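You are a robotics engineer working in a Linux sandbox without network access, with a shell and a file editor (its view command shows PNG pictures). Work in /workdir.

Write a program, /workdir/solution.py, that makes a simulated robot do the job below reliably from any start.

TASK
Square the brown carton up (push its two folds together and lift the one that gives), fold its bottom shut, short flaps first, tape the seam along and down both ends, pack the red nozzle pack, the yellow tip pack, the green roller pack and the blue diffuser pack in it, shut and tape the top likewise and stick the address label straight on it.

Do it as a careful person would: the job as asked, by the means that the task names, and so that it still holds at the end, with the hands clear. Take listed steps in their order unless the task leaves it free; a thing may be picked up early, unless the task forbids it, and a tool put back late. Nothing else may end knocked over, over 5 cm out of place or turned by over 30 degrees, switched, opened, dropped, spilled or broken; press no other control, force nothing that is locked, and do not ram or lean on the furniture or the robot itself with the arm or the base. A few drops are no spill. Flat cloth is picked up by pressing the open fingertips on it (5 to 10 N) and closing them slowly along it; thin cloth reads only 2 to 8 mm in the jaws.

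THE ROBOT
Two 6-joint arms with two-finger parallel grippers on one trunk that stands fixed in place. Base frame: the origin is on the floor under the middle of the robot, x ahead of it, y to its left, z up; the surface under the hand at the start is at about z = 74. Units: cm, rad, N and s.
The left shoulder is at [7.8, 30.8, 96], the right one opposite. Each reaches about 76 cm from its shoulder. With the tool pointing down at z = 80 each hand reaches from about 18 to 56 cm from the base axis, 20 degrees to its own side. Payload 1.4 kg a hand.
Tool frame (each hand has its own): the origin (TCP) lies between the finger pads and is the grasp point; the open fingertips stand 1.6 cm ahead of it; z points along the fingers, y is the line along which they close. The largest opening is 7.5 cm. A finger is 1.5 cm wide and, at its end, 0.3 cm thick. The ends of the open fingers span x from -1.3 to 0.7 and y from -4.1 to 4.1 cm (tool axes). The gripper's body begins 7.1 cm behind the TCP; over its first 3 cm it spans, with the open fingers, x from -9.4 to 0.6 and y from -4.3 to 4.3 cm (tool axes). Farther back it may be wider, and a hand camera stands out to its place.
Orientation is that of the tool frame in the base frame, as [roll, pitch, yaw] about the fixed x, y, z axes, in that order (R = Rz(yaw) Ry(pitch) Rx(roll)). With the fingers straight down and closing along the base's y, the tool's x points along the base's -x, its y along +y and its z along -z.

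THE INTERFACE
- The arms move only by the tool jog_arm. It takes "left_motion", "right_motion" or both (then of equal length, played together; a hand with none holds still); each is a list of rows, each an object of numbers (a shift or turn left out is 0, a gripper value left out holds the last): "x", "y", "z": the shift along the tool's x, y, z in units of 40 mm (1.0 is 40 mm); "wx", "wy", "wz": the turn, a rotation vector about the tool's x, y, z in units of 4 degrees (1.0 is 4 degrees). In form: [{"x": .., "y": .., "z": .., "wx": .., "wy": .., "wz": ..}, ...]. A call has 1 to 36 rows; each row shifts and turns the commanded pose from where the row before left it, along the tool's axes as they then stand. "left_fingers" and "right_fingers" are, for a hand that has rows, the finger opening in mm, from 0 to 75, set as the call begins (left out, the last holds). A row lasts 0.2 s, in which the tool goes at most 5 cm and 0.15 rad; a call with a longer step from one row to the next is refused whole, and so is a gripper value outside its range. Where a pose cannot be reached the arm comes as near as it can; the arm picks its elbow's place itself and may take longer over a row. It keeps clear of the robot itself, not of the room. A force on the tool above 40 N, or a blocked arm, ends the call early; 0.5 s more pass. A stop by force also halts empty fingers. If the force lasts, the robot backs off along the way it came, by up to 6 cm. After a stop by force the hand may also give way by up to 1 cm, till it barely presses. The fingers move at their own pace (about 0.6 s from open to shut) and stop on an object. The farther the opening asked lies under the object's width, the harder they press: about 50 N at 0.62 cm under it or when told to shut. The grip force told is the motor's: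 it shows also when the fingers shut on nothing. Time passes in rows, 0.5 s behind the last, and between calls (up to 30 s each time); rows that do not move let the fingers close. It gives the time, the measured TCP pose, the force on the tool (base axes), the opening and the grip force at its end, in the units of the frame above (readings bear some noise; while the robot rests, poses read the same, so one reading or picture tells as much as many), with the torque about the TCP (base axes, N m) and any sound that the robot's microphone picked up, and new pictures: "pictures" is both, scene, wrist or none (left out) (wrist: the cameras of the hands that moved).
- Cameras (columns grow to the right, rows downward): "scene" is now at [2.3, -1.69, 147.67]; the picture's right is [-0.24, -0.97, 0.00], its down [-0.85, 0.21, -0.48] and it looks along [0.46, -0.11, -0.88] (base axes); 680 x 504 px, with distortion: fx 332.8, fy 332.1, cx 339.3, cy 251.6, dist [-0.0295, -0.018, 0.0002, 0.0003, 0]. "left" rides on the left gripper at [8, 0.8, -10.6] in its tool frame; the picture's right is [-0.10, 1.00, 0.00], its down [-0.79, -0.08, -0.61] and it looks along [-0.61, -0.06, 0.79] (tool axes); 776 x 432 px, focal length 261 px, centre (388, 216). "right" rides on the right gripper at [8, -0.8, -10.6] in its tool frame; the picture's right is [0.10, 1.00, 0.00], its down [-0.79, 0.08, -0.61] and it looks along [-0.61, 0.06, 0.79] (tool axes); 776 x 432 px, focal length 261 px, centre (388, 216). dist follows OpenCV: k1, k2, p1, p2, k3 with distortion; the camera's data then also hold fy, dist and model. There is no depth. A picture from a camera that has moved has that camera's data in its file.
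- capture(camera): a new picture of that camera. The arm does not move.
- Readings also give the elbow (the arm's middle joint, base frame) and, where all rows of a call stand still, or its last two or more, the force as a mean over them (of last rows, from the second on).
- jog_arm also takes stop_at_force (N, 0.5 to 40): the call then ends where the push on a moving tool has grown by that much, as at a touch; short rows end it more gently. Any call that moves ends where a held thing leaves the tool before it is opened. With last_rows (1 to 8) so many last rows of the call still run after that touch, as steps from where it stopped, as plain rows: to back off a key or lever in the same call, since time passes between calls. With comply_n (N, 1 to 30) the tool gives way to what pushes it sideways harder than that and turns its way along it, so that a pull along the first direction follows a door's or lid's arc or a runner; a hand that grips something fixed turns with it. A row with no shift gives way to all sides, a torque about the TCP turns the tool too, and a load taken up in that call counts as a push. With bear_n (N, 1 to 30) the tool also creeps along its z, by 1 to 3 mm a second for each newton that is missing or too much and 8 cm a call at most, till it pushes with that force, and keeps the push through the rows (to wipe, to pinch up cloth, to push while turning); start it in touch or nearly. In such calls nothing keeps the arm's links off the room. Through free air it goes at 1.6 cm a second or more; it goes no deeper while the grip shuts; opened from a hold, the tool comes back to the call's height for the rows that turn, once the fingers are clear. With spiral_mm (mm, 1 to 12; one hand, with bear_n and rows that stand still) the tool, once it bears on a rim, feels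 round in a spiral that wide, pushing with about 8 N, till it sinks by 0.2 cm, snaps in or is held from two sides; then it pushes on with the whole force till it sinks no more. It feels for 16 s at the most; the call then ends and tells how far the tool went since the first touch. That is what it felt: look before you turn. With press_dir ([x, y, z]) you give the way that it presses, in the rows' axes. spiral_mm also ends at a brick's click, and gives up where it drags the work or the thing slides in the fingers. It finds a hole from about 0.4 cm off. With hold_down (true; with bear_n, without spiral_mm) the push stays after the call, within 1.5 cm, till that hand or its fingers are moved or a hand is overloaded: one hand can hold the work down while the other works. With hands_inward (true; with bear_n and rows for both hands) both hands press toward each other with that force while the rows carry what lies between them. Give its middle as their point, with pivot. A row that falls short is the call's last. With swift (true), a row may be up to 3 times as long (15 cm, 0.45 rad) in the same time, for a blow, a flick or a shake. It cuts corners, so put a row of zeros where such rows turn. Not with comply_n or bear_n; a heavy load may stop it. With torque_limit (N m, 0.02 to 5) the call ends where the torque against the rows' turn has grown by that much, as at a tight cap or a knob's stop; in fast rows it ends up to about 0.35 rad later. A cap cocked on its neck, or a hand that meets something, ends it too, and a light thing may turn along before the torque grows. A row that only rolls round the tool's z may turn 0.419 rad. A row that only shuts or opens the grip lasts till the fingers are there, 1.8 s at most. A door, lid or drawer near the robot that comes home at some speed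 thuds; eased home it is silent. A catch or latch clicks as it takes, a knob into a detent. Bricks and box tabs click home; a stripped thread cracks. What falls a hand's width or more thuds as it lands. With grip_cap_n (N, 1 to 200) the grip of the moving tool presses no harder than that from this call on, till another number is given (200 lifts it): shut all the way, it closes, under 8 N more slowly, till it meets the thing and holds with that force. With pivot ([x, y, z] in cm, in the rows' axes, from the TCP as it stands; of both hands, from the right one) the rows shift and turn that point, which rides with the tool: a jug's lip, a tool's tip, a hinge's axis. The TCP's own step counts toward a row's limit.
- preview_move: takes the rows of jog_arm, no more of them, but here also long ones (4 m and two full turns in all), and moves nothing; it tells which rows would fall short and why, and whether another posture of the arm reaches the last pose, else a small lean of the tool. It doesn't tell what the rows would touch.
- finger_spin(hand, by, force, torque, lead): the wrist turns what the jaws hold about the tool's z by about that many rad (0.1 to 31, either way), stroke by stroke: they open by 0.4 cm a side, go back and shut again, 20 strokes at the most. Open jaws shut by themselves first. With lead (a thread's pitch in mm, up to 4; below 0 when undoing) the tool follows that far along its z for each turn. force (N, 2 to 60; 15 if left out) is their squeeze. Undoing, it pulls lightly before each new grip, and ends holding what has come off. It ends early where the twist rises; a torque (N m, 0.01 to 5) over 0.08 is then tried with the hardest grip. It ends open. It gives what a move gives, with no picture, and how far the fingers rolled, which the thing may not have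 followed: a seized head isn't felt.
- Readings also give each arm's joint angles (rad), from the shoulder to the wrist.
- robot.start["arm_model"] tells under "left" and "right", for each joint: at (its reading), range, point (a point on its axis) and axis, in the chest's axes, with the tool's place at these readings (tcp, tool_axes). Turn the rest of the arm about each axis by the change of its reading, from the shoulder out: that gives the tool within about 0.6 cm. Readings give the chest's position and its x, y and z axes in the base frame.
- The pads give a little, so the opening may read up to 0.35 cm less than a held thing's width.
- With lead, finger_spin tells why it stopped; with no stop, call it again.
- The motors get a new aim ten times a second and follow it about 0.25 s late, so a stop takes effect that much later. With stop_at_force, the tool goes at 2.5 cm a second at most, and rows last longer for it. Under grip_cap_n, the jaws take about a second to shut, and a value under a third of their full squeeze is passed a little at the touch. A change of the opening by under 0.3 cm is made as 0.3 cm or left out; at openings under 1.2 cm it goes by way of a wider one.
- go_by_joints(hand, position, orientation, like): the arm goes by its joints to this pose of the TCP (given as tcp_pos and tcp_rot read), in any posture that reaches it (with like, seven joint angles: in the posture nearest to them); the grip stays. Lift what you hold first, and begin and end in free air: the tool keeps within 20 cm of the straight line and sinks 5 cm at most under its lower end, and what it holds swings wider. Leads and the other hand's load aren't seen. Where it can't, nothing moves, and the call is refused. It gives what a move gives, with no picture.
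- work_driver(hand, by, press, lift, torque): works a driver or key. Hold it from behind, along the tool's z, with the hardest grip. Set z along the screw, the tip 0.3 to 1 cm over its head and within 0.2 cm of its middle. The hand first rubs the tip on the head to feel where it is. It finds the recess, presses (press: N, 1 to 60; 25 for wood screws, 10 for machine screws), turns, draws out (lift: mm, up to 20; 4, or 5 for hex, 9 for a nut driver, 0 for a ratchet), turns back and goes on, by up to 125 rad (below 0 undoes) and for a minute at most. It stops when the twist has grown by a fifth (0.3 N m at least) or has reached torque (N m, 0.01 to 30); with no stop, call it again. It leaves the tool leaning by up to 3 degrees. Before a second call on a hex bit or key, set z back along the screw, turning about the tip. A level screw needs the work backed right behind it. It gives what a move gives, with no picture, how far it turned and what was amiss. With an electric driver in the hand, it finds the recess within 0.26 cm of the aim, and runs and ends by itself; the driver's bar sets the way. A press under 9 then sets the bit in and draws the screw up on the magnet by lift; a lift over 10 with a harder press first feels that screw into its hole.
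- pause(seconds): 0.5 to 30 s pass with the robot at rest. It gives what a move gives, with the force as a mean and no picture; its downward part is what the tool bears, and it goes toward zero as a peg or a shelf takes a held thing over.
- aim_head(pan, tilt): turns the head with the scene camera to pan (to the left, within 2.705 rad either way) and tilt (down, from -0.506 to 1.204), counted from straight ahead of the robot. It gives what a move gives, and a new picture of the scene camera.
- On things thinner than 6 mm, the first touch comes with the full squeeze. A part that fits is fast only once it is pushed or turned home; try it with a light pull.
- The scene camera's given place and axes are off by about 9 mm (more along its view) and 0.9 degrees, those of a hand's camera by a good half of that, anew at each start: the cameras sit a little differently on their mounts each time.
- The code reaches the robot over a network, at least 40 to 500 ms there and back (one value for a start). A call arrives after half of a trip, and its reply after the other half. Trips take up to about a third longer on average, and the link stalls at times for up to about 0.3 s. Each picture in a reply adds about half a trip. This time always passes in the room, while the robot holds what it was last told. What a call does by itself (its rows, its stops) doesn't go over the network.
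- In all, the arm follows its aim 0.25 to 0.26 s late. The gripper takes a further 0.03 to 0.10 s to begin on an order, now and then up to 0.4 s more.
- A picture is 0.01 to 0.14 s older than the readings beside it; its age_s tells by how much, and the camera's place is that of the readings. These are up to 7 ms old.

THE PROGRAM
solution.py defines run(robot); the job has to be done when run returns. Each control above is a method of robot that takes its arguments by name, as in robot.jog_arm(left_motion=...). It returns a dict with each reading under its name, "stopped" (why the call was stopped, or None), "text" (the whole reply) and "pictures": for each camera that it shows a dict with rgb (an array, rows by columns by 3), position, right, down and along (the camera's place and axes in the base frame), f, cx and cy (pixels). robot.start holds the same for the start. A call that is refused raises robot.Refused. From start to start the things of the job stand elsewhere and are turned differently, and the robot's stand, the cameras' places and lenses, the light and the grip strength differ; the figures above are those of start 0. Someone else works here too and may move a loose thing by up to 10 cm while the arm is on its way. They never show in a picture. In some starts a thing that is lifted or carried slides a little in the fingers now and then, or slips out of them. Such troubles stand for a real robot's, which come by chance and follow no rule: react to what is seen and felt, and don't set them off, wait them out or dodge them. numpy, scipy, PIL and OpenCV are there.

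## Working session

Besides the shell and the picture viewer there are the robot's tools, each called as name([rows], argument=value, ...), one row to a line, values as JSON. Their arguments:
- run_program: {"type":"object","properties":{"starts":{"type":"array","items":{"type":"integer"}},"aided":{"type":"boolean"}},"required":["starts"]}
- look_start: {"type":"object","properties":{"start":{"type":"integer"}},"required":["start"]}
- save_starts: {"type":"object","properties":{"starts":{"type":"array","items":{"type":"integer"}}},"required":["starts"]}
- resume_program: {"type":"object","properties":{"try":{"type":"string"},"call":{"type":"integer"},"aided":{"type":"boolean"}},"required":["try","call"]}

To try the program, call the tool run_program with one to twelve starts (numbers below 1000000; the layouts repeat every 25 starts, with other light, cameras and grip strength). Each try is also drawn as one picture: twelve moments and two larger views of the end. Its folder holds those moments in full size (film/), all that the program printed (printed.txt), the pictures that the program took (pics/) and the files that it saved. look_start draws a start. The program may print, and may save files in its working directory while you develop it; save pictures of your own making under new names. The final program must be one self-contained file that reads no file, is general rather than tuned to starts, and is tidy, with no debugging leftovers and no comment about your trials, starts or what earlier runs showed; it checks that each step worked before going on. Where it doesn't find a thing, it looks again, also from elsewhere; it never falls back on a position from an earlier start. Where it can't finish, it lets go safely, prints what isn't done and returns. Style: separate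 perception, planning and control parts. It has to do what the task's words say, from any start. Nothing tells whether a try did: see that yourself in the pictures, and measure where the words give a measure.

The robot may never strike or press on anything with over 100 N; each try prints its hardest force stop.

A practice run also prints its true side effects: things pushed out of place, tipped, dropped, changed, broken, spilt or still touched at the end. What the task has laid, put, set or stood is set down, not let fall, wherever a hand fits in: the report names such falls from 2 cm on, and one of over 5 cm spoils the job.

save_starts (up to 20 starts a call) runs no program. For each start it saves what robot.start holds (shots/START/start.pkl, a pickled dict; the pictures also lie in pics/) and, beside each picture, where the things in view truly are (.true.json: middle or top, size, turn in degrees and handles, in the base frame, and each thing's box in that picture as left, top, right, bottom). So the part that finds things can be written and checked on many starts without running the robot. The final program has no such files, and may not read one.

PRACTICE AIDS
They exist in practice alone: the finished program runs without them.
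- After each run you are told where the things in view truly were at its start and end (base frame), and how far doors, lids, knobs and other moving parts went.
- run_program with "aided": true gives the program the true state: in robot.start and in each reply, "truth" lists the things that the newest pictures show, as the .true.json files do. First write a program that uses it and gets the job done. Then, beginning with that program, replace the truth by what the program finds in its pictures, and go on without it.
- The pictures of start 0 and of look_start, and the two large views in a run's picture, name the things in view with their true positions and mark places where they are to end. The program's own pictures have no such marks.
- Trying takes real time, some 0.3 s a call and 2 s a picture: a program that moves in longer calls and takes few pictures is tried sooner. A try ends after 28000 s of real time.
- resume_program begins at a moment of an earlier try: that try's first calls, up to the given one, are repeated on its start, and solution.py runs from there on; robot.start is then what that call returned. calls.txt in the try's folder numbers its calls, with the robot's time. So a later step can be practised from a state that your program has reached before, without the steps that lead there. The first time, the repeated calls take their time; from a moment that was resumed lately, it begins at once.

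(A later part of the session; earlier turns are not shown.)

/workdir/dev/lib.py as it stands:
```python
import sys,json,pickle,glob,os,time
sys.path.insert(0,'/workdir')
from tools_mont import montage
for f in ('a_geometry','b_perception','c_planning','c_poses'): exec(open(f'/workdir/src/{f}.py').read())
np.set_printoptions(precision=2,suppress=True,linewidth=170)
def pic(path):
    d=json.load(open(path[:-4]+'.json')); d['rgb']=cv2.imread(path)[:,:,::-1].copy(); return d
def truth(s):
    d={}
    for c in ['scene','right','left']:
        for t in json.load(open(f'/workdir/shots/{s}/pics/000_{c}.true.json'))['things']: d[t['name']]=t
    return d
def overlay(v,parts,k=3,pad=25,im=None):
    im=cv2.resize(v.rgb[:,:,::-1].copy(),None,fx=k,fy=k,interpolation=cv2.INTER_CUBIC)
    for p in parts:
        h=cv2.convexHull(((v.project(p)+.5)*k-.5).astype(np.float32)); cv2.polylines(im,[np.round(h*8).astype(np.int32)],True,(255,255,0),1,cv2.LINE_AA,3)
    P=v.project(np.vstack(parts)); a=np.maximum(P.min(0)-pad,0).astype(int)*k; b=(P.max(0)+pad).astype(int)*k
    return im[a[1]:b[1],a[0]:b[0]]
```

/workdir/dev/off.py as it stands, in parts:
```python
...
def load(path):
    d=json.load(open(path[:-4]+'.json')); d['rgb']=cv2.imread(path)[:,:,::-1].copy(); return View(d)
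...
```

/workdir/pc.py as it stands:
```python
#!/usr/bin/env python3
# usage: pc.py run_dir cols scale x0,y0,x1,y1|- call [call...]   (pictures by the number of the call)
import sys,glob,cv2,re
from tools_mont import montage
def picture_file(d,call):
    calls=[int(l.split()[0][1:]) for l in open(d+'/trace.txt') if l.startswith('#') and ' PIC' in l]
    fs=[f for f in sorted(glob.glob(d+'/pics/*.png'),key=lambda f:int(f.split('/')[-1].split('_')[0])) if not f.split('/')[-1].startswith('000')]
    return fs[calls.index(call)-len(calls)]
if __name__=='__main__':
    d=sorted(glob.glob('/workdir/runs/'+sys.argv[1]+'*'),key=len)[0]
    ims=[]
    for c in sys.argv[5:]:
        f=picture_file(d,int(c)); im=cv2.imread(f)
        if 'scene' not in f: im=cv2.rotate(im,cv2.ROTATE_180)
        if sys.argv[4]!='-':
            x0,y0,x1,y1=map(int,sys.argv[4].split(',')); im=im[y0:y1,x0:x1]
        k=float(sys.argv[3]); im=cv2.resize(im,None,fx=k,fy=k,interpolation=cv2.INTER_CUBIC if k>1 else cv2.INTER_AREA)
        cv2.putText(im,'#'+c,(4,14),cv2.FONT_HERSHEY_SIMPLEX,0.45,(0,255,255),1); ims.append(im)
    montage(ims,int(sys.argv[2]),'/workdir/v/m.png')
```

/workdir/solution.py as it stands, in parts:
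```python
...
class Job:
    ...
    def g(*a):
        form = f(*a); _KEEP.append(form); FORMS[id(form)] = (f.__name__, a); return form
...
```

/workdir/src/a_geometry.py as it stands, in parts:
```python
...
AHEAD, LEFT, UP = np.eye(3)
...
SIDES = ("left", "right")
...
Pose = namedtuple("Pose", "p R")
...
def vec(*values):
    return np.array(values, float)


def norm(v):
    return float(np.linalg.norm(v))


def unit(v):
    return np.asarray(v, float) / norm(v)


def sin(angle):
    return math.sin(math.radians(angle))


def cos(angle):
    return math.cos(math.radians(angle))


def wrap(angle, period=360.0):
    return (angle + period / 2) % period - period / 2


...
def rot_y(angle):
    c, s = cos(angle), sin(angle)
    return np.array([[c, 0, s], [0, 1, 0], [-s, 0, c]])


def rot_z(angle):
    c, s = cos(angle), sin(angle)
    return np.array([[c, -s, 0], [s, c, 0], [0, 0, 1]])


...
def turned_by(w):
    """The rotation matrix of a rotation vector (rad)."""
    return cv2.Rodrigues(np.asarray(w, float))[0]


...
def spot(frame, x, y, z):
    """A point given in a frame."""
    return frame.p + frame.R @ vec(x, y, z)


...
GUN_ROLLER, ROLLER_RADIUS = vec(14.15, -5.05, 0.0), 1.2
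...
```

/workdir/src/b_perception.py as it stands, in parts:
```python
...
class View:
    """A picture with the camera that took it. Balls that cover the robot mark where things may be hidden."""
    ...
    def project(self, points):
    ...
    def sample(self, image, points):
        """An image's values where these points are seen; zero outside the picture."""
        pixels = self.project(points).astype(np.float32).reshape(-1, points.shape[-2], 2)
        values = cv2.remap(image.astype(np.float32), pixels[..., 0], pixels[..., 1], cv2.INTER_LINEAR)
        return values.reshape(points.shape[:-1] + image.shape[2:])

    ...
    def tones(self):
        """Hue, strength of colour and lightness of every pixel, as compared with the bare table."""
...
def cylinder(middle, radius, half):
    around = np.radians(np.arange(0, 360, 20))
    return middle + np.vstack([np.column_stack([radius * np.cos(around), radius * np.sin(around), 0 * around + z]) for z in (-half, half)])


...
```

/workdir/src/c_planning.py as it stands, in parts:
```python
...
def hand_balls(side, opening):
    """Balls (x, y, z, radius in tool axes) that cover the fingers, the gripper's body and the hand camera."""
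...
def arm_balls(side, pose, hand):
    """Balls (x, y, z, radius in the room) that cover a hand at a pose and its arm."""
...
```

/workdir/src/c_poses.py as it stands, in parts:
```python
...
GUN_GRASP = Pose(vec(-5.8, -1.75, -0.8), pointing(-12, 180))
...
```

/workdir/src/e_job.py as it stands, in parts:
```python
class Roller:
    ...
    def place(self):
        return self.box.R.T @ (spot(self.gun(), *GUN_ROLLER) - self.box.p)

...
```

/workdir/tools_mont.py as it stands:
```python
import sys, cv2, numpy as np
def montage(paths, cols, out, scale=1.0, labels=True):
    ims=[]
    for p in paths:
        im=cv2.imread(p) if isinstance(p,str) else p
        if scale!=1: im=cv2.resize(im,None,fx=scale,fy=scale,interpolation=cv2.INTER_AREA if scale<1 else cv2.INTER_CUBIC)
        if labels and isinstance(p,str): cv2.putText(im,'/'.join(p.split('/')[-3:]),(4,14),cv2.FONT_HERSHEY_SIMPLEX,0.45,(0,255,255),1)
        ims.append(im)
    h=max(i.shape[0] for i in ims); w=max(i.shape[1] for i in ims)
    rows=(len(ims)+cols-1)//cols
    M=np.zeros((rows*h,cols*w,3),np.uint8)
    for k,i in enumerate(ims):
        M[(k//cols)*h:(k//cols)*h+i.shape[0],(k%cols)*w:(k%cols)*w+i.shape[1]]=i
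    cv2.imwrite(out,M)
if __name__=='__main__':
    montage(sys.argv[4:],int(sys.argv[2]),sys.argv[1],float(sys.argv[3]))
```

```bash
cd /workdir/dev; python3 roller.py 075_start3 0 999 | cut -c1-110 | sed 's/box.*\] 5[0-9]//' ; echo;  python3 roller.py 081_start3 0 999 | sed 's/box.*\] 5[0-9]//'; echo; python3 roller.py 091_start5 280 600 | sed 's/box.*\] [56][0-9]//; s/off \[[^]]*\]//; s/  */ /g' | awk '{print}' | grep -v "19.[012]\]" | head -75
```

```text
128 F [ 0.9  0.  -0.7] roller [ -0.3 -19.7  14.9] off [-0.4 -1.4 -0.6] lam -7 roll 4 yaw 1  
137 F [ 0.7 -0.1 -0.2] roller [ -0.3 -15.5  11.8] off [-0.5 -1.5 -0.6] lam -8 roll 4 yaw 0  
138 F [ 0.2 -0.1  0.1] roller [ -0.3 -15.2  12.1] off [-0.6 -1.3 -0.5] lam -9 roll 4 yaw 1  
139 F [-0.4  4.  -0.3] roller [ -0.4 -12.4  12.4] off [-0.6 -2.1 -0.5] lam -9 roll 4 yaw 2  
140 F [ 0.4  4.9 -0.5] roller [ -0.3 -12.3  12.4] off [-0.8 -2.  -0.6] lam -7 roll 4 yaw 1  
141 F [-1.5  3.8  0.4] roller [ -0.2 -12.4  14.4] off [-0.7 -1.9 -0.6] lam -7 roll 4 yaw 1  
142 F [-1.8  3.8  0.6] roller [ -0.3 -12.2  16.4] off [-0.7 -1.7 -0.5] lam -7 roll 4 yaw 1  
143 F [-1.   3.5  0.4] roller [ -0.6 -12.3  17.1] off [-0.8 -1.8 -0.6] lam -7 roll 5 yaw 0  
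144 F [-0.3  3.5 -0.1] roller [ -0.6 -12.3  17.8] off [-0.8 -1.9 -0.5] lam -7 roll 5 yaw 0  
145 F [ 0.5  3.2 -1. ] roller [ -0.5 -11.5  18.6] off [-0.7 -1.7 -0.5] lam -9 roll 4 yaw 0  
146 F [ 0.9  0.8 -0.7] roller [-0.9 -7.4 19.3] off [-0.5 -1.8 -0.6] lam -14 roll 6 yaw 4  
147 F [ 0.7 -0.4 -7. ] roller [-0.4 -7.6 19.1] off [-0.6 -1.4 -0.3] lam -11 roll 4 yaw 1  ri
148 F [ 0.6  0.3 -6.8] roller [-0.4 -7.1 19.1] off [-0.8 -1.4 -0.3] lam -6 roll 5 yaw -0  ri
149 F [ 0.8  0.6 -6.4] roller [-0.4 -5.9 19.1] off [-0.9 -1.5 -0.4] lam -1 roll 5 yaw -1  
150 F [ 0.2  0.6 -6. ] roller [-0.7 -4.  19.2] off [-1.1 -1.5 -0.2] lam 3 roll 5 yaw -1  rip
153 F [-0.6  0.6 -5.5] roller [-0.7 -1.9 19.1] off [-1.2 -1.5 -0.2] lam 10 roll 4 yaw -2  ri
154 F [-0.1  0.5 -6. ] roller [-1.   0.3 19.1] off [-1.3 -1.6 -0.1] lam 18 roll 4 yaw -2  ri
155 F [-1.   0.9 -5.1] roller [-1.   2.2 19.1] off [-1.4 -1.7  0.2] lam 29 roll 4 yaw -3  ri
156 F [-0.6  0.6 -5.4] roller [-0.9  4.2 19.1] off [-1.3 -1.9  0.4] lam 39 roll 3 yaw -4  ri
157 F [ 0.2  0.2 -5.5] roller [-1.2  6.2 19.2] off [-1.2 -1.9  0.9] lam 49 roll 3 yaw -4  
158 F [ 0.9 -0.4 -6.5] roller [-1.   7.8 19.1] off [-1.3 -1.7  1.1] lam 58 roll 2 yaw -5  
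162 F [-0.9  1.4 -5. ] roller [-0.9  9.3 19.1] off [-1.1 -1.7  1.2] lam 58 roll 2 yaw -4  
163 F [-0.9  1.4 -5.2] roller [-0.8 11.1 19. ] off [-1.1 -1.7  1.2] lam 58 roll 2 yaw -4  sn
164 F [ 1.4 -1.4 -3.9] roller [-1.3 13.2 17.3] off [-1.1 -1.6  1. ] lam 56 roll 3 yaw -3  
165 F [-0.  -0.7 -0.5] roller [-0.6 12.8 15.7] off [-1.  -1.5  1.2] lam 59 roll 1 yaw -4  
166 F [ 0.5 -4.8 -1. ] roller [-0.6 12.9 15.1] off [-0.8 -1.1  1. ] lam 58 roll 1 yaw -3  ri
167 F [ 0.6 -5.  -1. ] roller [-0.3 12.8 13.3] off [-0.8 -1.2  1. ] lam 58 roll 1 yaw -3  ri
168 F [ 0.1 -4.9 -1. ] roller [-0.6 12.7 11.7] off [-0.9 -1.3  1.1] lam 58 roll 0 yaw -3  
169 F [ 0.2 -4.1 -1.3] roller [-0.7 12.8 11.2] off [-1.  -1.6  0.7] lam 48 roll 1 yaw -3  
170 F [-1.9 -2.8  0.1] roller [-0.3 12.9 11.5] off [-1.1 -1.7  0.3] lam 40 roll 1 yaw -2  sn
171 F [-1.2  0.3  0.6] roller [-1.5 15.8 12.2] off [-1.5 -2.2  0.4] lam 39 roll 2 yaw -3  

154 F [ 0.   0.5 -5.7] roller [-0.6 -3.6 19.1] off [-1.1 -1.5 -0.2] lam 6 roll 5 yaw -2  rip
155 F [-0.9  0.5 -5. ] roller [-0.6 -2.6 19.1] off [-1.  -1.5 -0.2] lam 8 roll 4 yaw -2  
156 F [-0.8  0.4 -5.1] roller [-1.3 -1.3 19.1] off [-1.2 -1.4 -0.2] lam 10 roll 5 yaw -2  rip
157 F [-0.2  0.5 -5.6] roller [-1.3 -0.7 19.1] off [-1.2 -1.6 -0.2] lam 13 roll 4 yaw -2  
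158 F [-0.8  0.5 -5.2] roller [-1.7  0.5 19.2] off [-1.3 -1.7 -0.1] lam 15 roll 5 yaw -2  
159 F [-0.2  0.4 -5.5] roller [-1.6  1.7 19.2] off [-1.3 -1.7 -0.1] lam 16 roll 5 yaw -3  
160 F [-0.4  0.3 -5.4] roller [-1.9  2.5 19.1] off [-1.4 -1.8 -0.1] lam 19 roll 5 yaw -3  
161 F [-0.3  0.4 -5.4] roller [-2.3  3.6 19.1] off [-1.5 -1.8 -0. ] lam 21 roll 5 yaw -3  
162 F [-0.6  0.5 -5.2] roller [-1.9  4.4 19.1] off [-1.4 -1.9  0. ] lam 23 roll 4 yaw -3  
163 F [-1.1  0.8 -4.9] roller [-1.4  5.5 19.1] off [-1.5 -2.   0.1] lam 25 roll 4 yaw -4  
164 F [ 0.2  0.6 -6. ] roller [-0.7  6.5 19.2] off [-1.4 -2.2  0.2] lam 28 roll 4 yaw -4  snap, rip
165 F [ 1.1  0.3 -6.8] roller [-0.2  7.7 19.2] off [-1.5 -2.3  0.3] lam 31 roll 4 yaw -4  rip
166 F [ 0.6  0.3 -6.3] roller [ 0.1  8.9 19.2] off [-1.6 -2.1  0.4] lam 32 roll 4 yaw -4  
167 F [ 0.4  0.1 -6.1] roller [ 0.3  9.8 19.1] off [-1.5 -2.2  0.3] lam 34 roll 4 yaw -4  rip
169 F [-0.1 -0.5  2.4] roller [  2.9 -14.8  18.6] off [-1.1 -0.6 -1.1] lam -4 roll 10 yaw -0  snap

284 F [ 3.6 -0.6 3.3] roller [ 0.1 -18. 13.9] lam -2 roll 2 yaw 2 
295 F [ 5.9 -0.6 2.7] roller [ -0.9 -15.1 10.9] lam -9 roll 3 yaw -0 
296 F [ 6. -0.2 1.8] roller [ -0.3 -15.7 11.9] lam -9 roll 2 yaw -0 
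297 F [5.8 4. 2.2] roller [ -0.5 -12.9 11.1] lam -10 roll 3 yaw 1 
298 F [4.9 4.6 2.3] roller [ -0.1 -13.1 10.7] lam -8 roll 3 yaw -0 
299 F [5.8 3.8 2.4] roller [ -0. -12.8 13.6] lam -9 roll 3 yaw -0 rip
300 F [6.5 3.6 2.6] roller [ 0.1 -13.1 15.8] lam -8 roll 3 yaw -0 
301 F [5.3 3. 3.1] roller [ 0.3 -13. 16.4] lam -8 roll 3 yaw -0 
302 F [5.7 3. 2.8] roller [ -0. -12.9 17.1] lam -8 roll 4 yaw -0 
303 F [6.3 3.1 2.5] roller [ 0. -12.8 17.7] lam -9 roll 3 yaw -0 
304 F [6.9 2.7 1.5] roller [ 0.2 -12.1 18.9] lam -9 roll 2 yaw 1 rip
307 F [ 3.8 0.3 -7. ] roller [ 0.9 -7. 19. ] lam -5 roll 0 yaw -0 
309 F [ 3.3 0.7 -6.7] roller [ 0.6 -5.9 19. ] lam -1 roll 1 yaw -0 
310 F [ 3.3 0.7 -7.1] roller [ 0.3 -4.3 19. ] lam 4 roll 0 yaw -0 rip
314 F [ 3. 0.1 -7.7] roller [-1.1 -1.5 19. ] lam 9 roll 1 yaw -0 rip, rip
319 F [ 7.5 -5. -11.8] roller [-0.3 5. 19. ] lam 36 roll 2 yaw -0 rip
320 F [ 8.7 -6.7 -11. ] roller [-0.2 6.8 19. ] lam 46 roll 2 yaw 0 rip
321 F [ 9.6 -7.6 -8.9] roller [-0.1 8.3 19. ] lam 53 roll 2 yaw 0 rip
327 F [ 14.5 -11. -8.5] roller [-1.6 13.4 14.8] lam 50 roll 7 yaw 1 
329 F [ 13.9 -10.3 -6.7] roller [-0.5 13.9 12.4] lam 51 roll 7 yaw 2 
330 F [11.9 -8.6 -1.7] roller [ 0.9 14.4 12.2] lam 54 roll 3 yaw 0 
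331 F [ 11.5 -11. -1.6] roller [ 0. 12.2 12.2] lam 56 roll 3 yaw -1 
332 F [ 13.2 -12.7 -3.1] roller [-0. 12.2 10.9] lam 56 roll 3 yaw -1 
333 F [ 13.5 -13.1 -3.6] roller [-0.1 12.4 8.8] lam 55 roll 3 yaw -2 
334 F [ 15.4 -13.6 -9.7] roller [ 0.1 12.3 8.9] lam 47 roll 3 yaw -2 
335 F [ 15.7 -12.6 -13.5] roller [ 1.6 13.5 9.4] lam 38 roll 1 yaw -1 
336 F [ 16.1 -10.9 -15.7] roller [ 2.1 14.1 10.5] lam 30 roll -1 yaw -0 
337 F [ 15.5 -8.5 -16.2] roller [ 2.2 14.6 11.5] lam 23 roll -4 yaw -0 
338 F [ 14.3 -6.4 -15.4] roller [ 1.8 14.9 12.4] lam 17 roll -5 yaw -0 
339 F [ 13.9 -3.1 -14.1] roller [-2. 18.9 10.2] lam 15 roll 2 yaw -0 snap
366 F [ 3.7 -0.7 2.8] roller [ -0.8 -18. 13.6] lam -2 roll 2 yaw 1 
377 F [ 5. -0.6 3. ] roller [ -0.1 -18.3 10.8] lam -9 roll 2 yaw 0 
378 F [ 5.4 -0.6 2.8] roller [ 0.1 -18.7 11.1] lam -9 roll 2 yaw 0 
379 F [6.5 1.9 3. ] roller [ -0.1 -13.1 10.9] lam -15 roll 3 yaw 2 
380 F [5.5 4.3 1.8] roller [ 0.6 -13. 10.3] lam -9 roll 2 yaw -0 
381 F [4.8 3.3 2.8] roller [ 0.7 -13.2 12.4] lam -9 roll 2 yaw -0 
382 F [6.2 3.5 1.9] roller [ 0.7 -13.2 15.4] lam -8 roll 2 yaw -0 
383 F [ 5.8 -0.5 2.5] roller [ 0.6 -14.7 15.4] lam -9 roll 2 yaw -0 
384 F [ 4.9 -0.8 3.1] roller [ -0.8 -14.1 10. ] lam -10 roll 2 yaw -0 
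385 F [ 5.2 -0.7 2.9] roller [ -0.7 -14.3 10.5] lam -9 roll 2 yaw 0 
386 F [5.7 4.4 2.1] roller [ -1. -13.1 10.6] lam -8 roll 1 yaw 1 
387 F [5.8 4.5 2.2] roller [ -0.9 -13.1 10.6] lam -8 roll 2 yaw 0 
388 F [7.1 3.6 2.1] roller [ -1. -13.1 13.3] lam -8 roll 3 yaw 0 rip
389 F [6.1 3.4 2.5] roller [ -0.6 -13.1 15.6] lam -8 roll 2 yaw 0 
390 F [6.2 2.9 2.5] roller [ -0.6 -13. 16.4] lam -9 roll 2 yaw 0 
391 F [5.5 2.8 3. ] roller [ -0.5 -12.9 16.6] lam -9 roll 2 yaw 0 
392 F [6.2 2.8 2.7] roller [ -0.7 -13.2 17.2] lam -8 roll 2 yaw 0 
393 F [6.1 2.7 2.6] roller [ -0.6 -12.8 17.9] lam -9 roll 2 yaw 0 
394 F [6.1 2.5 2.2] roller [ -0.7 -12.4 18.5] lam -9 roll 2 yaw 0 
396 F [ 7.6 0.7 -9.8] roller [-0.2 -7.8 19. ] lam -10 roll -1 yaw 1 snap, rip
397 F [ 5.4 0.7 -8.2] roller [-0.1 -7.4 19. ] lam -5 roll 0 yaw -0 
400 F [ 4.1 0.6 -7.5] roller [-0.4 -4.3 19. ] lam 3 roll 0 yaw -0 rip
404 F [ 4. 0. -8.5] roller [-0.8 -1.6 19. ] lam 9 roll 1 yaw -0 rip, rip
409 F [ 7.7 -5.2 -12. ] roller [-0.3 4.9 19. ] lam 36 roll 1 yaw 0 rip
417 F [12. -9. -6.8] roller [-0.9 13. 15.5] lam 51 roll 6 yaw 1 
419 F [12.9 -9.5 -5.9] roller [-0.4 14.1 12.9] lam 51 roll 7 yaw 2 
420 F [13. -9. -1.8] roller [ 0.5 14.5 12.9] lam 55 roll 3 yaw 0 
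421 F [ 11.6 -10.8 -1.3] roller [-0.2 12.3 12.5] lam 56 roll 3 yaw -1 snap, rip
422 F [ 12.2 -12.1 -2.6] roller [-0.1 12.4 10.9] lam 55 roll 3 yaw -1 
423 F [ 12.9 -12.9 -3.3] roller [ 0. 12.3 9.2] lam 55 roll 2 yaw -1 
424 F [ 14.1 -12.9 -8.7] roller [ 0.2 12.5 8.9] lam 46 roll 3 yaw -1 
425 F [ 15.9 -12.9 -13.6] roller [ 1.4 13.4 9.7] lam 38 roll 1 yaw -1 
426 F [ 16.1 -11.1 -15.7] roller [ 1.8 14.1 10.6] lam 30 roll -1 yaw -0 
427 F [ 16.8 -9. -17.4] roller [ 1.8 14.4 11.7] lam 23 roll -3 yaw -0 
428 F [ 15. -6.7 -16.2] roller [ 1.9 14.6 12.6] lam 17 roll -5 yaw 0 
429 F [ 13.7 -3.2 -13.9] roller [-2.1 18.7 10.3] lam 15 roll 2 yaw -0 
432 F [-5. -3.5 4.1] roller [-7.1 0.7 32. ] lam -72 roll 39 yaw -40 snap
455 F [ 3.7 -0.8 3.5] roller [ -0.8 -17.7 13.4] lam -2 roll 2 yaw 2 
466 F [ 6.5 -0.9 3.3] roller [ -0.3 -17.9 10.8] lam -9 roll 3 yaw 0 
467 F [ 6.4 -0.7 3. ] roller [ -0.1 -18.2 11. ] lam -9 roll 3 yaw 0 
468 F [7.6 2. 3.3] roller [ -0.4 -13. 10.7] lam -15 roll 4 yaw 2 
469 F [6.3 4.2 2. ] roller [ 0.6 -12.8 10.3] lam -10 roll 2 yaw 0 
470 F [5. 3.4 2.9] roller [ 0.6 -13.1 12.4] lam -9 roll 2 yaw 0 
471 F [6.1 3.4 2.5] roller [ 0.4 -13.1 15.1] lam -8 roll 3 yaw 0 
472 F [ 6.2 -0.5 2.9] roller [ 1. -14.7 15.4] lam -9 roll 2 yaw 0 
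```

```bash
cd /workdir/dev; cat lib.py | head -50; cat t_roller.py | head -40; sed -n 28,116p ../src/e_job.py
```

```text
import sys,json,pickle,glob,os,time
sys.path.insert(0,'/workdir')
from tools_mont import montage
for f in ('a_geometry','b_perception','c_planning','c_poses'): exec(open(f'/workdir/src/{f}.py').read())
np.set_printoptions(precision=2,suppress=True,linewidth=170)
def pic(path):
    d=json.load(open(path[:-4]+'.json')); d['rgb']=cv2.imread(path)[:,:,::-1].copy(); return d
def truth(s):
    d={}
    for c in ['scene','right','left']:
        for t in json.load(open(f'/workdir/shots/{s}/pics/000_{c}.true.json'))['things']: d[t['name']]=t
    return d
def overlay(v,parts,k=3,pad=25,im=None):
    im=cv2.resize(v.rgb[:,:,::-1].copy(),None,fx=k,fy=k,interpolation=cv2.INTER_CUBIC)
    for p in parts:
        h=cv2.convexHull(((v.project(p)+.5)*k-.5).astype(np.float32)); cv2.polylines(im,[np.round(h*8).astype(np.int32)],True,(255,255,0),1,cv2.LINE_AA,3)
    P=v.project(np.vstack(parts)); a=np.maximum(P.min(0)-pad,0).astype(int)*k; b=(P.max(0)+pad).astype(int)*k
    return im[a[1]:b[1],a[0]:b[0]]
from lib import *
from flat import mount_of
def frames(run):
    d=glob.glob(f'/workdir/runs/{run}*')[0]; L=pickle.load(open(d+'/log.pkl','rb')); fs=sorted(glob.glob(d+'/pics/*_scene.png')); T={}; last=None; k=0
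    caps=[e for e in L if e[1] in('capture','aim_head') and 'hand<' not in e[2]]; fs=fs[-len(caps):]
    for n,name,ch,x,aim in L:
        for t in x.get('truth') or []: T[t['name']]=t
        if 'right_tcp_pos' in x: last=x
        if name in('capture','aim_head') and 'hand<' not in ch:
            yield n,ch,fs[k],last,dict(T); k+=1
def poses(x): return {s:Pose(vec(*x[s+'_tcp_pos']),Rotation.from_euler('xyz',x[s+'_tcp_rot']).as_matrix()) for s in SIDES}
def view_of(f,x,m): 
    P=poses(x); return View(pic(f),m,np.vstack([arm_balls(s,P[s],hand_balls(s,round(x[s+'_finger_gap'],1))) for s in SIDES]))
def guns(x,T):
    p,R=poses(x)['right']; Rg=R@GUN_GRASP.R.T; read=Pose(p-Rg@GUN_GRASP.p,Rg); g=T['red tape gun']; c=vec(*g['centre'])
    u,v=unit(Rg@vec(-9.35,-1.75,0)),unit(vec(*g['handles'][0])-c); return read,Pose(c,turned_by(np.cross(u,v))@Rg)
if __name__=='__main__':
    m=mount_of('082'); ims=[]
    for i,(n,ch,f,x,T) in enumerate(frames('082')):
        if i not in (1,12,13,14,17,19): continue
        v=view_of(f,x,m); read,true=guns(x,T)
        parts=[true.p+p@true.R.T for p in (cylinder(GUN_ROLLER,1.2,2.4),cylinder(GUN_ROLL,5.4,2.4))]
        c=v.project(spot(true,*GUN_ROLLER)).astype(int); k=6
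        im=cv2.resize(v.rgb[:,:,::-1].copy(),None,fx=k,fy=k,interpolation=cv2.INTER_CUBIC)
        for p in parts:
            h=cv2.convexHull(((v.project(p)+.5)*k-.5).astype(np.float32)); cv2.polylines(im,[np.round(h*8).astype(np.int32)],True,(255,255,0),1,cv2.LINE_AA,3)
        ims.append(im[(c[1]-45)*k:(c[1]+25)*k,(c[0]-40)*k:(c[0]+30)*k])
    montage(ims,3,'/workdir/v/m.png')
class Job:
    """The steps of the job. Each starts from what is seen, checks its outcome and may be tried again."""

    def __init__(self, robot):
        self.arms = Arms(robot)
        self.eyes = Eyes(robot, self.arms)
        self.bench = Bench()
        self.station = self.gun_home = self.gun_rest = self.held = None
        self.squeeze = LIGHT_SQUEEZE

    # --- Looking, and getting over trouble ---

    def park(self, *sides):
        self.arms.travel({side: PARKED[side] for side in sides or SIDES}, self.bench.blocks())

    def look_round(self):
        self.park()
        self.eyes.calibrate()
        bench, view = self.bench, self.eyes.scene()
        bench.table = find_table(view)
        bench.leaflet = [solid for solid in [find_leaflet(view, bench.table)] if solid]
        self.see_things()
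        expect(len(bench.packs) == len(PACKS), "not all packs are found")
        found = self.eyes.find({"carton": lambda view: find_flat_carton(view, bench.table)})
        bench.carton = on_table(*expect(found, "the flat carton is not found")["carton"])
        self.gun_home = bench.gun

    def see_things(self):
        """Finds the gun, the label and the loose packs; what the carton hides keeps its place. The hands are parked."""
        bench = self.bench
        found = self.eyes.find({"gun": lambda view: find_gun(view, bench.table), "label": lambda view: find_label(view, bench.table)})
        bench.gun = on_table(*found["gun"]) if "gun" in found else expect(bench.gun, "the tape gun is not found")
        bench.label = on_table(*found["label"]) if "label" in found else expect(bench.label, "the label is not found")
        taken = gun_blocks(bench.gun) + ([bench.solid()] if bench.form is not FLAT else [])
        bench.packs.update(self.eyes.find({name: functools.partial(find_pack, name=name, table=bench.table, taken=taken) for name in bench.loose}))

    def see_carton(self, form=None, near=None):
        """Finds the carton in a form. Returns the further values of that form."""
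        bench = self.bench
        bench.form, bench.carton = form or bench.form, near or bench.carton
        found = self.eyes.find({"carton": lambda view: find_carton(view, bench.table, bench.form, bench.carton)})
        values = expect(found, "the carton is not seen as it should be")["carton"]
        bench.carton = on_table(*values[:3])
        return values[3:]

    def approach(self, goals, fingers=None):
        """Brings the hands up to the carton, and makes sure that it has stayed where it was."""
        before = self.bench.carton
        self.arms.travel(goals, self.bench.blocks(), keep=2.0)
        self.arms.settle(goals, fingers)
        self.see_carton()
        expect(alike(before, self.bench.carton, 1.5, 6.0), "the carton has moved")
        self.bench.carton = before

    def free_hands(self, tries=3):
        """Takes the pressure off, sets down what is held and parks the hands."""
        arms = self.arms
        try:
            if self.gun_rest and arms.opening("right") < 1.5 or self.held and arms.opening(self.held[0]) < 2.0:
                self.gun_rest = self.held = None
                arms.load = {side: np.zeros((0, 4)) for side in SIDES}
            arms.move({"left": arms.pose("left"), "right": carrying(arms.pose("right")) if self.gun_rest else arms.pose("right")})
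            for side in SIDES:
                if not len(arms.load[side]) and 0.6 < arms.opening(side) < 6.5:
                    arms.grip(side, arms.opening(side) + 1.0)
            if self.gun_rest:
                self.park("left")
                self.put_gun()
            if self.held:
                self.put_pack(self.held[-1])
            self.park()
        except Trouble:
            if tries == 1:
                raise
            self.free_hands(tries - 1)

    def attempt(self, step, *arguments, tries=4):
        """Runs a step; after trouble the hands come away and everything is looked at afresh for another try."""
        for left in range(tries, 0, -1):
            try:
                return step(*arguments)
            except Trouble:
                if left == 1:
                    raise
            self.free_hands()
            self.see_things()
            self.see_carton()

    # --- Loose things on the table ---
```

```bash
cd /workdir/dev; cat > lib2.py <<'E'
from lib import *
from pc import picture_file
def _full(x):
    if not isinstance(x, tuple): return x
    if x[0] == "@form": return globals()[x[1][0]](*x[1][1]) if len(x[1]) > 1 else globals()[x[1][0]]
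    if x[0] == "@nt": return globals()[x[1]](*[_full(v) for v in x[2]])
    if x[0] == "@np": return np.array(x[1], float).reshape(x[2])
    if x[0] == "@dict": return {k: _full(v) for k, v in x[1].items()}
    return {"@list": list, "@tuple": tuple}[x[0]](_full(v) for v in x[1])
def rundir(run): return sorted(glob.glob(f'/workdir/runs/{run}*'),key=len)[0]
def mount(run):
    S=pickle.load(open(rundir(run)+'/states.pkl','rb')); return _full(list(S.values())[-1][2][1]['eyes'][1]['mount'])
def poses(x): return {s:Pose(vec(*x[s+'_tcp_pos']),Rotation.from_euler('xyz',x[s+'_tcp_rot']).as_matrix()) for s in SIDES}
def shots(run,match=''):
    d=rundir(run); L=pickle.load(open(d+'/log.pkl','rb')); T={}; last=None; m=mount(run)
    for n,name,ch,x,aim in L:
        for t in x.get('truth') or []: T[t['name']]=t
        if 'right_tcp_pos' in x: last=x
        if name in('capture','aim_head') and 'hand<' not in ch and match in ch and last:
            P=poses(last); yield n,ch,View(pic(picture_file(d,n)),m,np.vstack([arm_balls(s,P[s],hand_balls(s,round(last[s+'_finger_gap'],1))) for s in SIDES])),last,dict(T)
def guns(x,T):
    p,R=poses(x)['right']; Rg=R@GUN_GRASP.R.T; read=Pose(p-Rg@GUN_GRASP.p,Rg); g=T['red tape gun']; c=vec(*g['centre'])
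    u,v=unit(Rg@vec(-9.35,-1.75,0)),unit(vec(*g['handles'][0])-c); return read,Pose(c,turned_by(np.cross(u,v))@Rg)
def true_box(T):
    C=T['brown carton']; yaw=C['yaw']+90
    if abs(wrap(yaw))>110: yaw+=180
    return Pose(vec(*C['centre'][:2],74)+rot_z(yaw)@vec(7.85,0,0),rot_z(yaw))
E
cat > t_strip.py <<'E'
from lib2 import *
def profile(view, box, place):
    across = np.arange(-5.5, 5.55, 0.1)
    arc = [vec(0, cos(a), sin(a)) * ROLLER_RADIUS for a in (20, 45, 70, 90)]
    pts = box.p + (np.array([[vec(x, *place[1:]) + point for x in across] for point in arc])) @ box.R.T
    return across, view.sample(view.tones[1], pts), view.sample(view.tones[2], pts),pts
ims=[]
for run in ('091_start0','091_start5','091_start7'):
    for n,ch,v,x,T in shots(run,'roll<tape_seam'):
        if n>260: break
        read,true=guns(x,T); box=true_box(T); place=box.R.T@(spot(true,*GUN_ROLLER)-box.p)
        if place[1]>4: continue
        a,s,l,pts=profile(v,box,place)
        print(run,n,place.round(1)); print('  ',(10*s.mean(0)[::5]).round().astype(int)); 
        k=6; c=v.project(spot(true,*GUN_ROLLER)).astype(int)
        im=cv2.resize(np.hstack([v.rgb[:,:,::-1]]),None,fx=k,fy=k,interpolation=cv2.INTER_CUBIC)
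        for p in v.project(pts[:,::10].reshape(-1,3)): cv2.circle(im,tuple(((p+.5)*k-.5).astype(int).tolist()),1,(255,255,0),-1)
        ims.append(im[(c[1]-28)*k:(c[1]+22)*k,(c[0]-33)*k:(c[0]+33)*k])
montage(ims,4,'/workdir/v/m.png')
E
python3 t_strip.py
```

```text
091_start0 202 [ 0.6 -6.9 19. ]
   [ 4  4  4  4  5  7 10  7  8  8  6  1  1  1  1  1  0  1  0  0  1  1  1]
091_start0 205 [-1.4 -4.1 19. ]
   [4 4 9 7 9 9 9 9 8 5 1 0 1 1 0 1 1 1 1 1 1 1 1]
091_start0 209 [-3.8 -1.5 19.1]
   [7 7 7 7 7 6 6 6 6 4 4 4 4 4 4 4 4 4 4 4 4 4 4]
091_start0 212 [-4.3  1.6 19.1]
   [11 11 10 10 10 10 10  8  7  5  4  4  4  4  4  4  4  4  4  4  4  4  4]
091_start5 227 [-0.1 -6.9 19. ]
   [4 4 4 4 4 8 6 8 7 7 4 1 0 0 0 0 1 1 1 1 1 1 1]
091_start5 230 [-0.3 -4.2 19. ]
   [4 4 4 4 7 7 9 9 7 4 1 1 1 1 1 1 1 1 1 1 1 1 1]
091_start5 234 [-0.7 -1.9 19.1]
   [4 4 4 5 7 7 8 8 8 8 8 7 8 7 6 4 4 4 4 4 4 4 4]
091_start5 237 [-1.   2.6 19.1]
   [ 4  4  4  7  8 11 10 10 10 11 11 10 10  8  8  5  4  4  4  4  4  4  4]
091_start7 208 [ 0.5 -7.  19.1]
   [4 4 4 4 4 5 8 4 1 0 0 0 1 1 1 1 1 1 1 1 1 1 0]
091_start7 211 [ 0.3 -4.3 19.1]
   [4 4 4 4 4 4 5 1 0 1 1 0 0 1 1 1 1 1 1 0 0 1 1]
091_start7 215 [-0.2 -1.8 19.1]
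   [4 4 4 4 4 5 6 7 7 7 7 7 7 7 7 6 5 4 4 4 4 4 4]
091_start7 218 [-0.1  2.2 19.1]
   [ 4  4  4  4  4  4  7  9 10 10 10 10 10 10 10  9  7  4  4  4  4  4  4]
```

View /workdir/v/m.png

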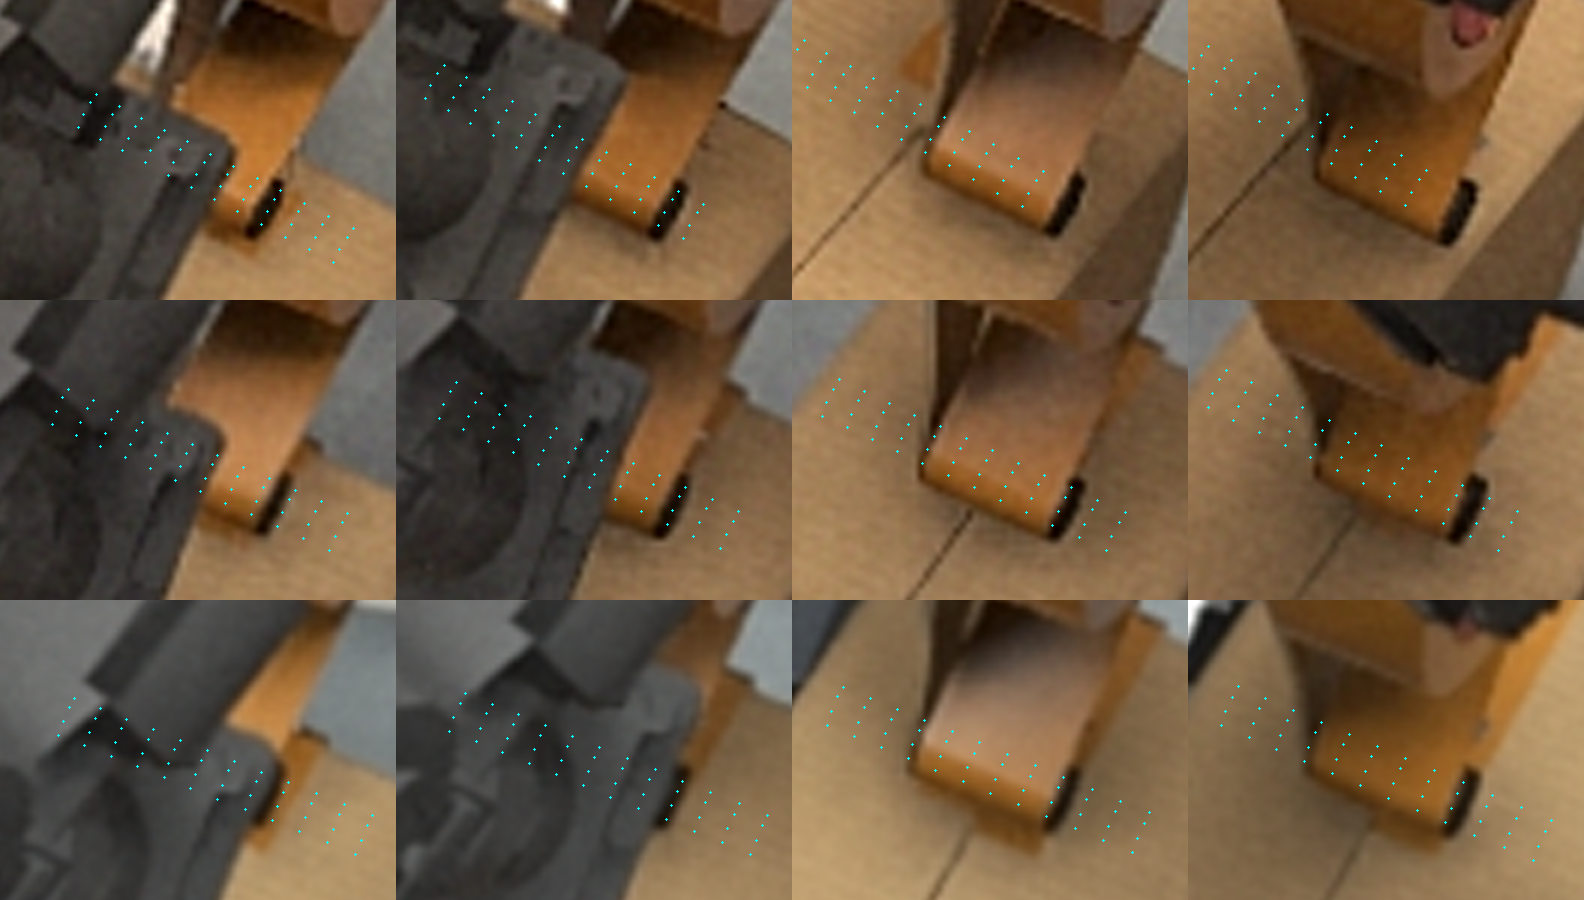

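```bash
cd /workdir/dev; cat > t_strip.py <<'E'
from lib2 import *
def find_roller_end(view, box, place):
    disc = cylinder(np.zeros(3), 0.7, 0.0)[:18:2] @ rot_y(90).T
    offsets = np.array([(x, y, 0.0) for x in np.arange(-2.5, 2.55, 0.1) for y in np.arange(-1.6, 1.7, 0.2)])
    on, *beyond = (view.sample(view.tones[2], box.p + (place + offsets[:, None] + disc - AHEAD * out) @ box.R.T).mean(axis=1) for out in (2.7, 3.8, 4.4, 5.0))
    contrast = np.min(beyond, axis=0) - on - 0.05 * np.linalg.norm(offsets, axis=1)
    return offsets[contrast.argmax()], contrast.max(), on[contrast.argmax()]
rng=np.random.default_rng(0)
for run in ('091_start0','091_start5','091_start7'):
    for n,ch,v,x,T in shots(run,'roll<tape_seam'):
        read,true=guns(x,T); box=true_box(T); place=box.R.T@(spot(true,*GUN_ROLLER)-box.p)
        if abs(place[0])>3 or place[2]<18.5 or abs(T['brown carton']['tilt']-90)>3: continue
        out=[]
        for k in range(5):
            d=vec(rng.uniform(-1.5,1.5),rng.uniform(-1,1),0); o,c,on=find_roller_end(v,box,place+d); out.append(((o+d)[0],(o+d)[1],c))
        out=np.array(out); print(run,n,place.round(1),'x',out[:,0].round(1),'y %.1f c %.2f on %.1f'%(out[:,1].mean(),out[:,2].min(),on))
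E
python3 t_strip.py
```

```text
091_start0 202 [ 0.6 -6.9 19. ] x [-0.1 -0.1 -0.2 -0.1 -0.1] y 0.4 c 1.31 on -1.5
091_start0 205 [-1.4 -4.1 19. ] x [-0.3 -0.2 -0.2 -0.2 -0.2] y 0.3 c 1.26 on -1.6
091_start5 227 [-0.1 -6.9 19. ] x [-0.1 -0.1 -0.1 -0.1 -0. ] y 0.3 c 1.05 on -1.2
091_start5 230 [-0.3 -4.2 19. ] x [-0.1 -0.2 -0.1 -0.1 -0.2] y 0.3 c 1.22 on -1.6
091_start5 234 [-0.7 -1.9 19.1] x [-0.1 -0.  -0.1 -0.  -0. ] y -0.1 c 1.18 on -1.6
091_start5 237 [-1.   2.6 19.1] x [-0.  -0.1 -0.1 -0.1 -0.1] y 0.0 c 1.34 on -1.6
091_start5 241 [-0.4  8.4 19.1] x [-0.1 -0.1 -0.1 -0.1 -0.1] y 0.1 c 1.62 on -1.8
091_start5 308 [ 0.9 -7.  19. ] x [-0.2 -0.3 -0.3 -0.2 -0.3] y 0.3 c 1.03 on -1.3
091_start5 311 [ 0.3 -4.3 19. ] x [-0.1 -0.2 -0.2 -0.2 -0.2] y 0.3 c 1.28 on -1.6
091_start5 315 [-1.1 -1.5 19. ] x [-0.1 -0.2 -0.2 -0.2 -0.1] y 0.0 c 0.97 on -1.5
091_start5 318 [-0.1  2.2 19.1] x [-0.4 -0.3 -0.3 -0.4 -0.4] y 0.2 c 1.27 on -1.6
091_start5 322 [-0.1  8.3 19. ] x [-0.3 -0.2 -0.2 -0.2 -0.3] y -0.2 c 1.57 on -1.7
091_start5 398 [-0.1 -7.4 19. ] x [-0.2 -0.1 -0.1 -0.1 -0.1] y 0.3 c 1.00 on -1.2
091_start5 401 [-0.4 -4.3 19. ] x [-0.2 -0.3 -0.2 -0.2 -0.2] y 0.2 c 1.16 on -1.5
091_start5 405 [-0.6 -1.4 19. ] x [-0.2 -0.3 -0.3 -0.3 -0.3] y 0.0 c 1.04 on -1.5
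091_start5 408 [-0.7  2.3 19.1] x [-0.3 -0.3 -0.3 -0.3 -0.2] y 0.0 c 1.15 on -1.4
091_start5 412 [-0.3  8.1 19.2] x [-0.3 -0.2 -0.2 -0.2 -0.3] y 0.2 c 1.58 on -1.8
091_start7 208 [ 0.5 -7.  19.1] x [0.2 0.2 0.2 0.2 0.3] y 0.2 c 1.00 on -1.2
091_start7 211 [ 0.3 -4.3 19.1] x [0.2 0.1 0.1 0.2 0.2] y -0.2 c 1.00 on -1.4
091_start7 215 [-0.2 -1.8 19.1] x [0.3 0.3 0.2 0.2 0.2] y 0.1 c 0.85 on -1.4
091_start7 218 [-0.1  2.2 19.1] x [0.3 0.2 0.2 0.3 0.2] y -0.1 c 1.13 on -1.3
091_start7 222 [-0.5  8.2 19.1] x [0.3 0.3 0.3 0.3 0.3] y -0.1 c 1.29 on -1.4
091_start7 287 [ 0.9 -7.  19.1] x [ 3.2  0.   0.1 -0.   0. ] y 0.5 c 0.42 on -0.7
091_start7 290 [ 0.7 -4.6 19.1] x [ 0.1  0.1  0.1 -0.   0.1] y 1.2 c 0.41 on -0.7
091_start7 294 [-0.6 -2.  19.1] x [0.3 0.3 0.3 0.4 0.3] y -0.2 c 0.77 on -1.3
091_start7 297 [-0.3  2.1 19.1] x [0.1 0.2 0.2 0.1 0.1] y -0.1 c 1.14 on -1.4
091_start7 301 [-0.4  8.3 19. ] x [0.4 0.4 0.4 0.3 0.3] y -0.4 c 1.36 on -1.4
091_start7 363 [ 0.7 -6.8 19.1] x [0.  0.  0.1 0.  0. ] y 1.9 c 0.60 on -0.8
091_start7 366 [-1.3 -4.8 19. ] x [0.1 0.1 0.2 0.2 0.1] y 0.2 c 0.80 on -1.2
```

```bash
cd /workdir; cp -r src src_bak5; cat src/c_planning.py | sed -n 1,127p | grep -n "def \|PARKED" ; sed -n 470,476p src/c_poses.py; grep -n "Form = " -B2 -A62 src/b_perception.py | sed -n 1,85p; sed -n 437,460p src/b_perception.py
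```

```text
10:PARKED = {side: Pose(vec(20.0, -50.0 * INWARD[side], 98.0), pointing(10, -55 * INWARD[side])) for side in SIDES}
13:def other(side):
18:def hand_balls(side, opening):
31:def arm_balls(side, pose, hand):
40:def ball_clearance(a, b):
45:def fitness(side, poses, hand, blocks, touched=()):
55:def best_of(options, rate, cost=lambda option: 0.0):
67:def joint_line(a, b):
72:def plan_travel(side, start, goal, hand, blocks, other_arm, keep):
76:    def room(pose):
84:    def free(a, b):
120:def in_step(ways, hands):
            margin = min(margin, (clearance(arm_balls("right", pose, gun_hand), blocks) - 1.0) / 15)
        return min(margin, min(gap_between(box_block(frame, 1), blocks) for frame in sweep(station, box)) / 15) if margin > 0 else margin

    places = [on_table(x, y, yaw) for x in np.arange(35, 53, 1.5) for y in np.arange(-18, 8, 1.5) for yaw in (54, 58)]
    return best_of(places, rate, lambda box: 0.003 * norm(box.p - station.p + 3 * LEFT) + 0.002 * abs(yaw_of(box.R) - 57))


327-# A state of the carton: its shape, the expected further values of that shape, the block that it takes at a frame, a height
328-# at which its ends are firm enough to be squeezed, and whether it stands with no flap folded to keep it square.
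329:Form = namedtuple("Form", "shape more solid firm floppy", defaults=[8.8, False])
330-FLAT = Form(flat_shape, (), flat_block)
331-LYING = Form(lying_shape, (), lambda frame: block_on(frame, (BOTTOM_UP, 2 * HALF_LENGTH, 2 * HALF_WIDTH)))
332-
333-
334-def tube_form(lean):
335-    over = -SHORT_WALL * cos(lean)
336-    size = 2 * HALF_TUBE, 2 * HALF_LENGTH + abs(over), 0.7 + SHORT_WALL * sin(lean)
337-    return Form(tube_shape, (lean,), lambda frame: block_on(frame, size, y=over / 2))
338-
339-
340-def standing_form(top, folded=0):
341-    """The standing box with so many of its upper flaps folded."""
342-    angles = tuple(flap.rest * (number < folded) for number, flap in enumerate(FLAPS))
343-    return Form(standing_shape(top), angles, lambda frame: box_block(frame, top + FLAP * cos(min(angles))), top / 2 + 3.2,
344-                top == BOTTOM_UP and not folded)
345-
346-
347-def shut_form(top):
348-    return Form(standing_shape(top), (), lambda frame: box_block(frame, top), top / 2 + 3.2)
349-
350-
351-def trusted(fit):
352-    return fit.misfit < 0.14 and fit.seen > 0.45
353-
354-
355-def find_carton(view, table, form, near):
356-    """The carton in a form, where it is expected or else anywhere."""
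357-    card = cv2.morphologyEx((view.coloured("card") > 0.5).astype(np.uint8), cv2.MORPH_CLOSE, np.ones((3, 3)))
358-    holes = np.zeros(card.shape, np.uint8)
359-    cv2.drawContours(holes, cv2.findContours(card, cv2.RETR_EXTERNAL, cv2.CHAIN_APPROX_SIMPLE)[0], -1, 1, -1)
360-    evidence = np.maximum(view.evidence("card"), 2.0 * cv2.erode(holes, np.ones((3, 3))) - 1).astype(np.float32)
361-    evidence[cv2.dilate(view.coloured("tape").astype(np.float32), np.ones((3, 3))) > 0.9] = 0.0
362-    steps, yaw = (10.0,) * len(form.more), yaw_of(near.R)
363-    leans = [(lean,) for lean in (45.0, 65.0, 90.0) if form.shape is tube_shape]
364-    fit = fit_outline(view, evidence, form.shape, [(*near.p[:2], yaw, *more) for more in (form.more, *leans)], (1.0, 1.0, 4.0, *steps))
365-    if trusted(fit):
366-        return fit
367-    if form is FLAT:
368-        return find_flat_carton(view, table)
369-    return search(view, evidence, form.shape, card_middles(view, table), yaw + np.arange(-80, 90, 10), form.more, steps)
370-
371-
372-def find_pack_below(view, name, near):
373-    """A pack as a hand's camera sees it, between the dark fingers."""
374-    evidence, _ = pack_evidence(view, name)
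375-    evidence = np.where(view.tones[2] < -1.0, np.maximum(evidence, 0), evidence)
376-    guesses = [(near.p[0] + x, near.p[1] + y, yaw_of(near.R)) for x in (-1.5, 0, 1.5) for y in (-1.5, 0, 1.5)]
377-    return fit_outline(view, evidence, pack_shape(near.size), guesses, (0.7, 0.7, 5.0), 2.0)
378-
379-
380-def find_roller(view, gun):
381-    """The gun in the hand, near a pose; the first two values tell how far its roller is off along x and y."""
382-    strip = np.vstack([cylinder(GUN_ROLLER, ROLLER_RADIUS, TAPE_WIDTH / 2), [(7.5, -2.2, z) for z in (-2.4, 2.4)]])
383-    parts = strip, cylinder(GUN_ROLL, ROLL_RADIUS, TAPE_WIDTH / 2), corners(GUN_HANDLE)
384-
385-    def shape(values):
386-        turned = rot_x(values[2]) @ rot_y(values[3]) @ gun.R
387-        return [spot(gun, *GUN_ROLLER) + vec(*values[:2], 0) + (part - GUN_ROLLER) @ turned.T for part in parts]
388-
389-    guesses = [(x, y, 0, 0) for x in (-2, 0, 2) for y in (-2, 0, 2)]
390-    return fit_outline(view, view.evidence("gun"), shape, guesses, (0.8, 0.8, 3.0, 3.0), 1.5)
391-
class Bench:
    """Where the things were last seen. Packs that are not yet in the box are loose; those on the table have a place."""

    def __init__(self):
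        self.table = self.label = self.gun = self.carton = None
        self.form, self.leaflet, self.packs, self.loose = FLAT, [], {}, list(PACKS)

    def solid(self):
        return self.form.solid(self.carton)

    def fixtures(self):
        return [*self.leaflet, feeder_block(self.label)]

    def blocks(self, *without):
        """The blocks that all things take, but for those named."""
        if self.carton is None:
            return [block((60.0, 0.0, TABLE + 5.0), 0.0, (80.0, 180.0, 10.0))]
        things = {"carton": [self.solid()], "gun": gun_blocks(self.gun) if self.gun else [],
                  **{name: [pack_block(pack)] for name, pack in self.packs.items()}}
        return self.fixtures() + [part for name, parts in things.items() if name not in without for part in parts]
```

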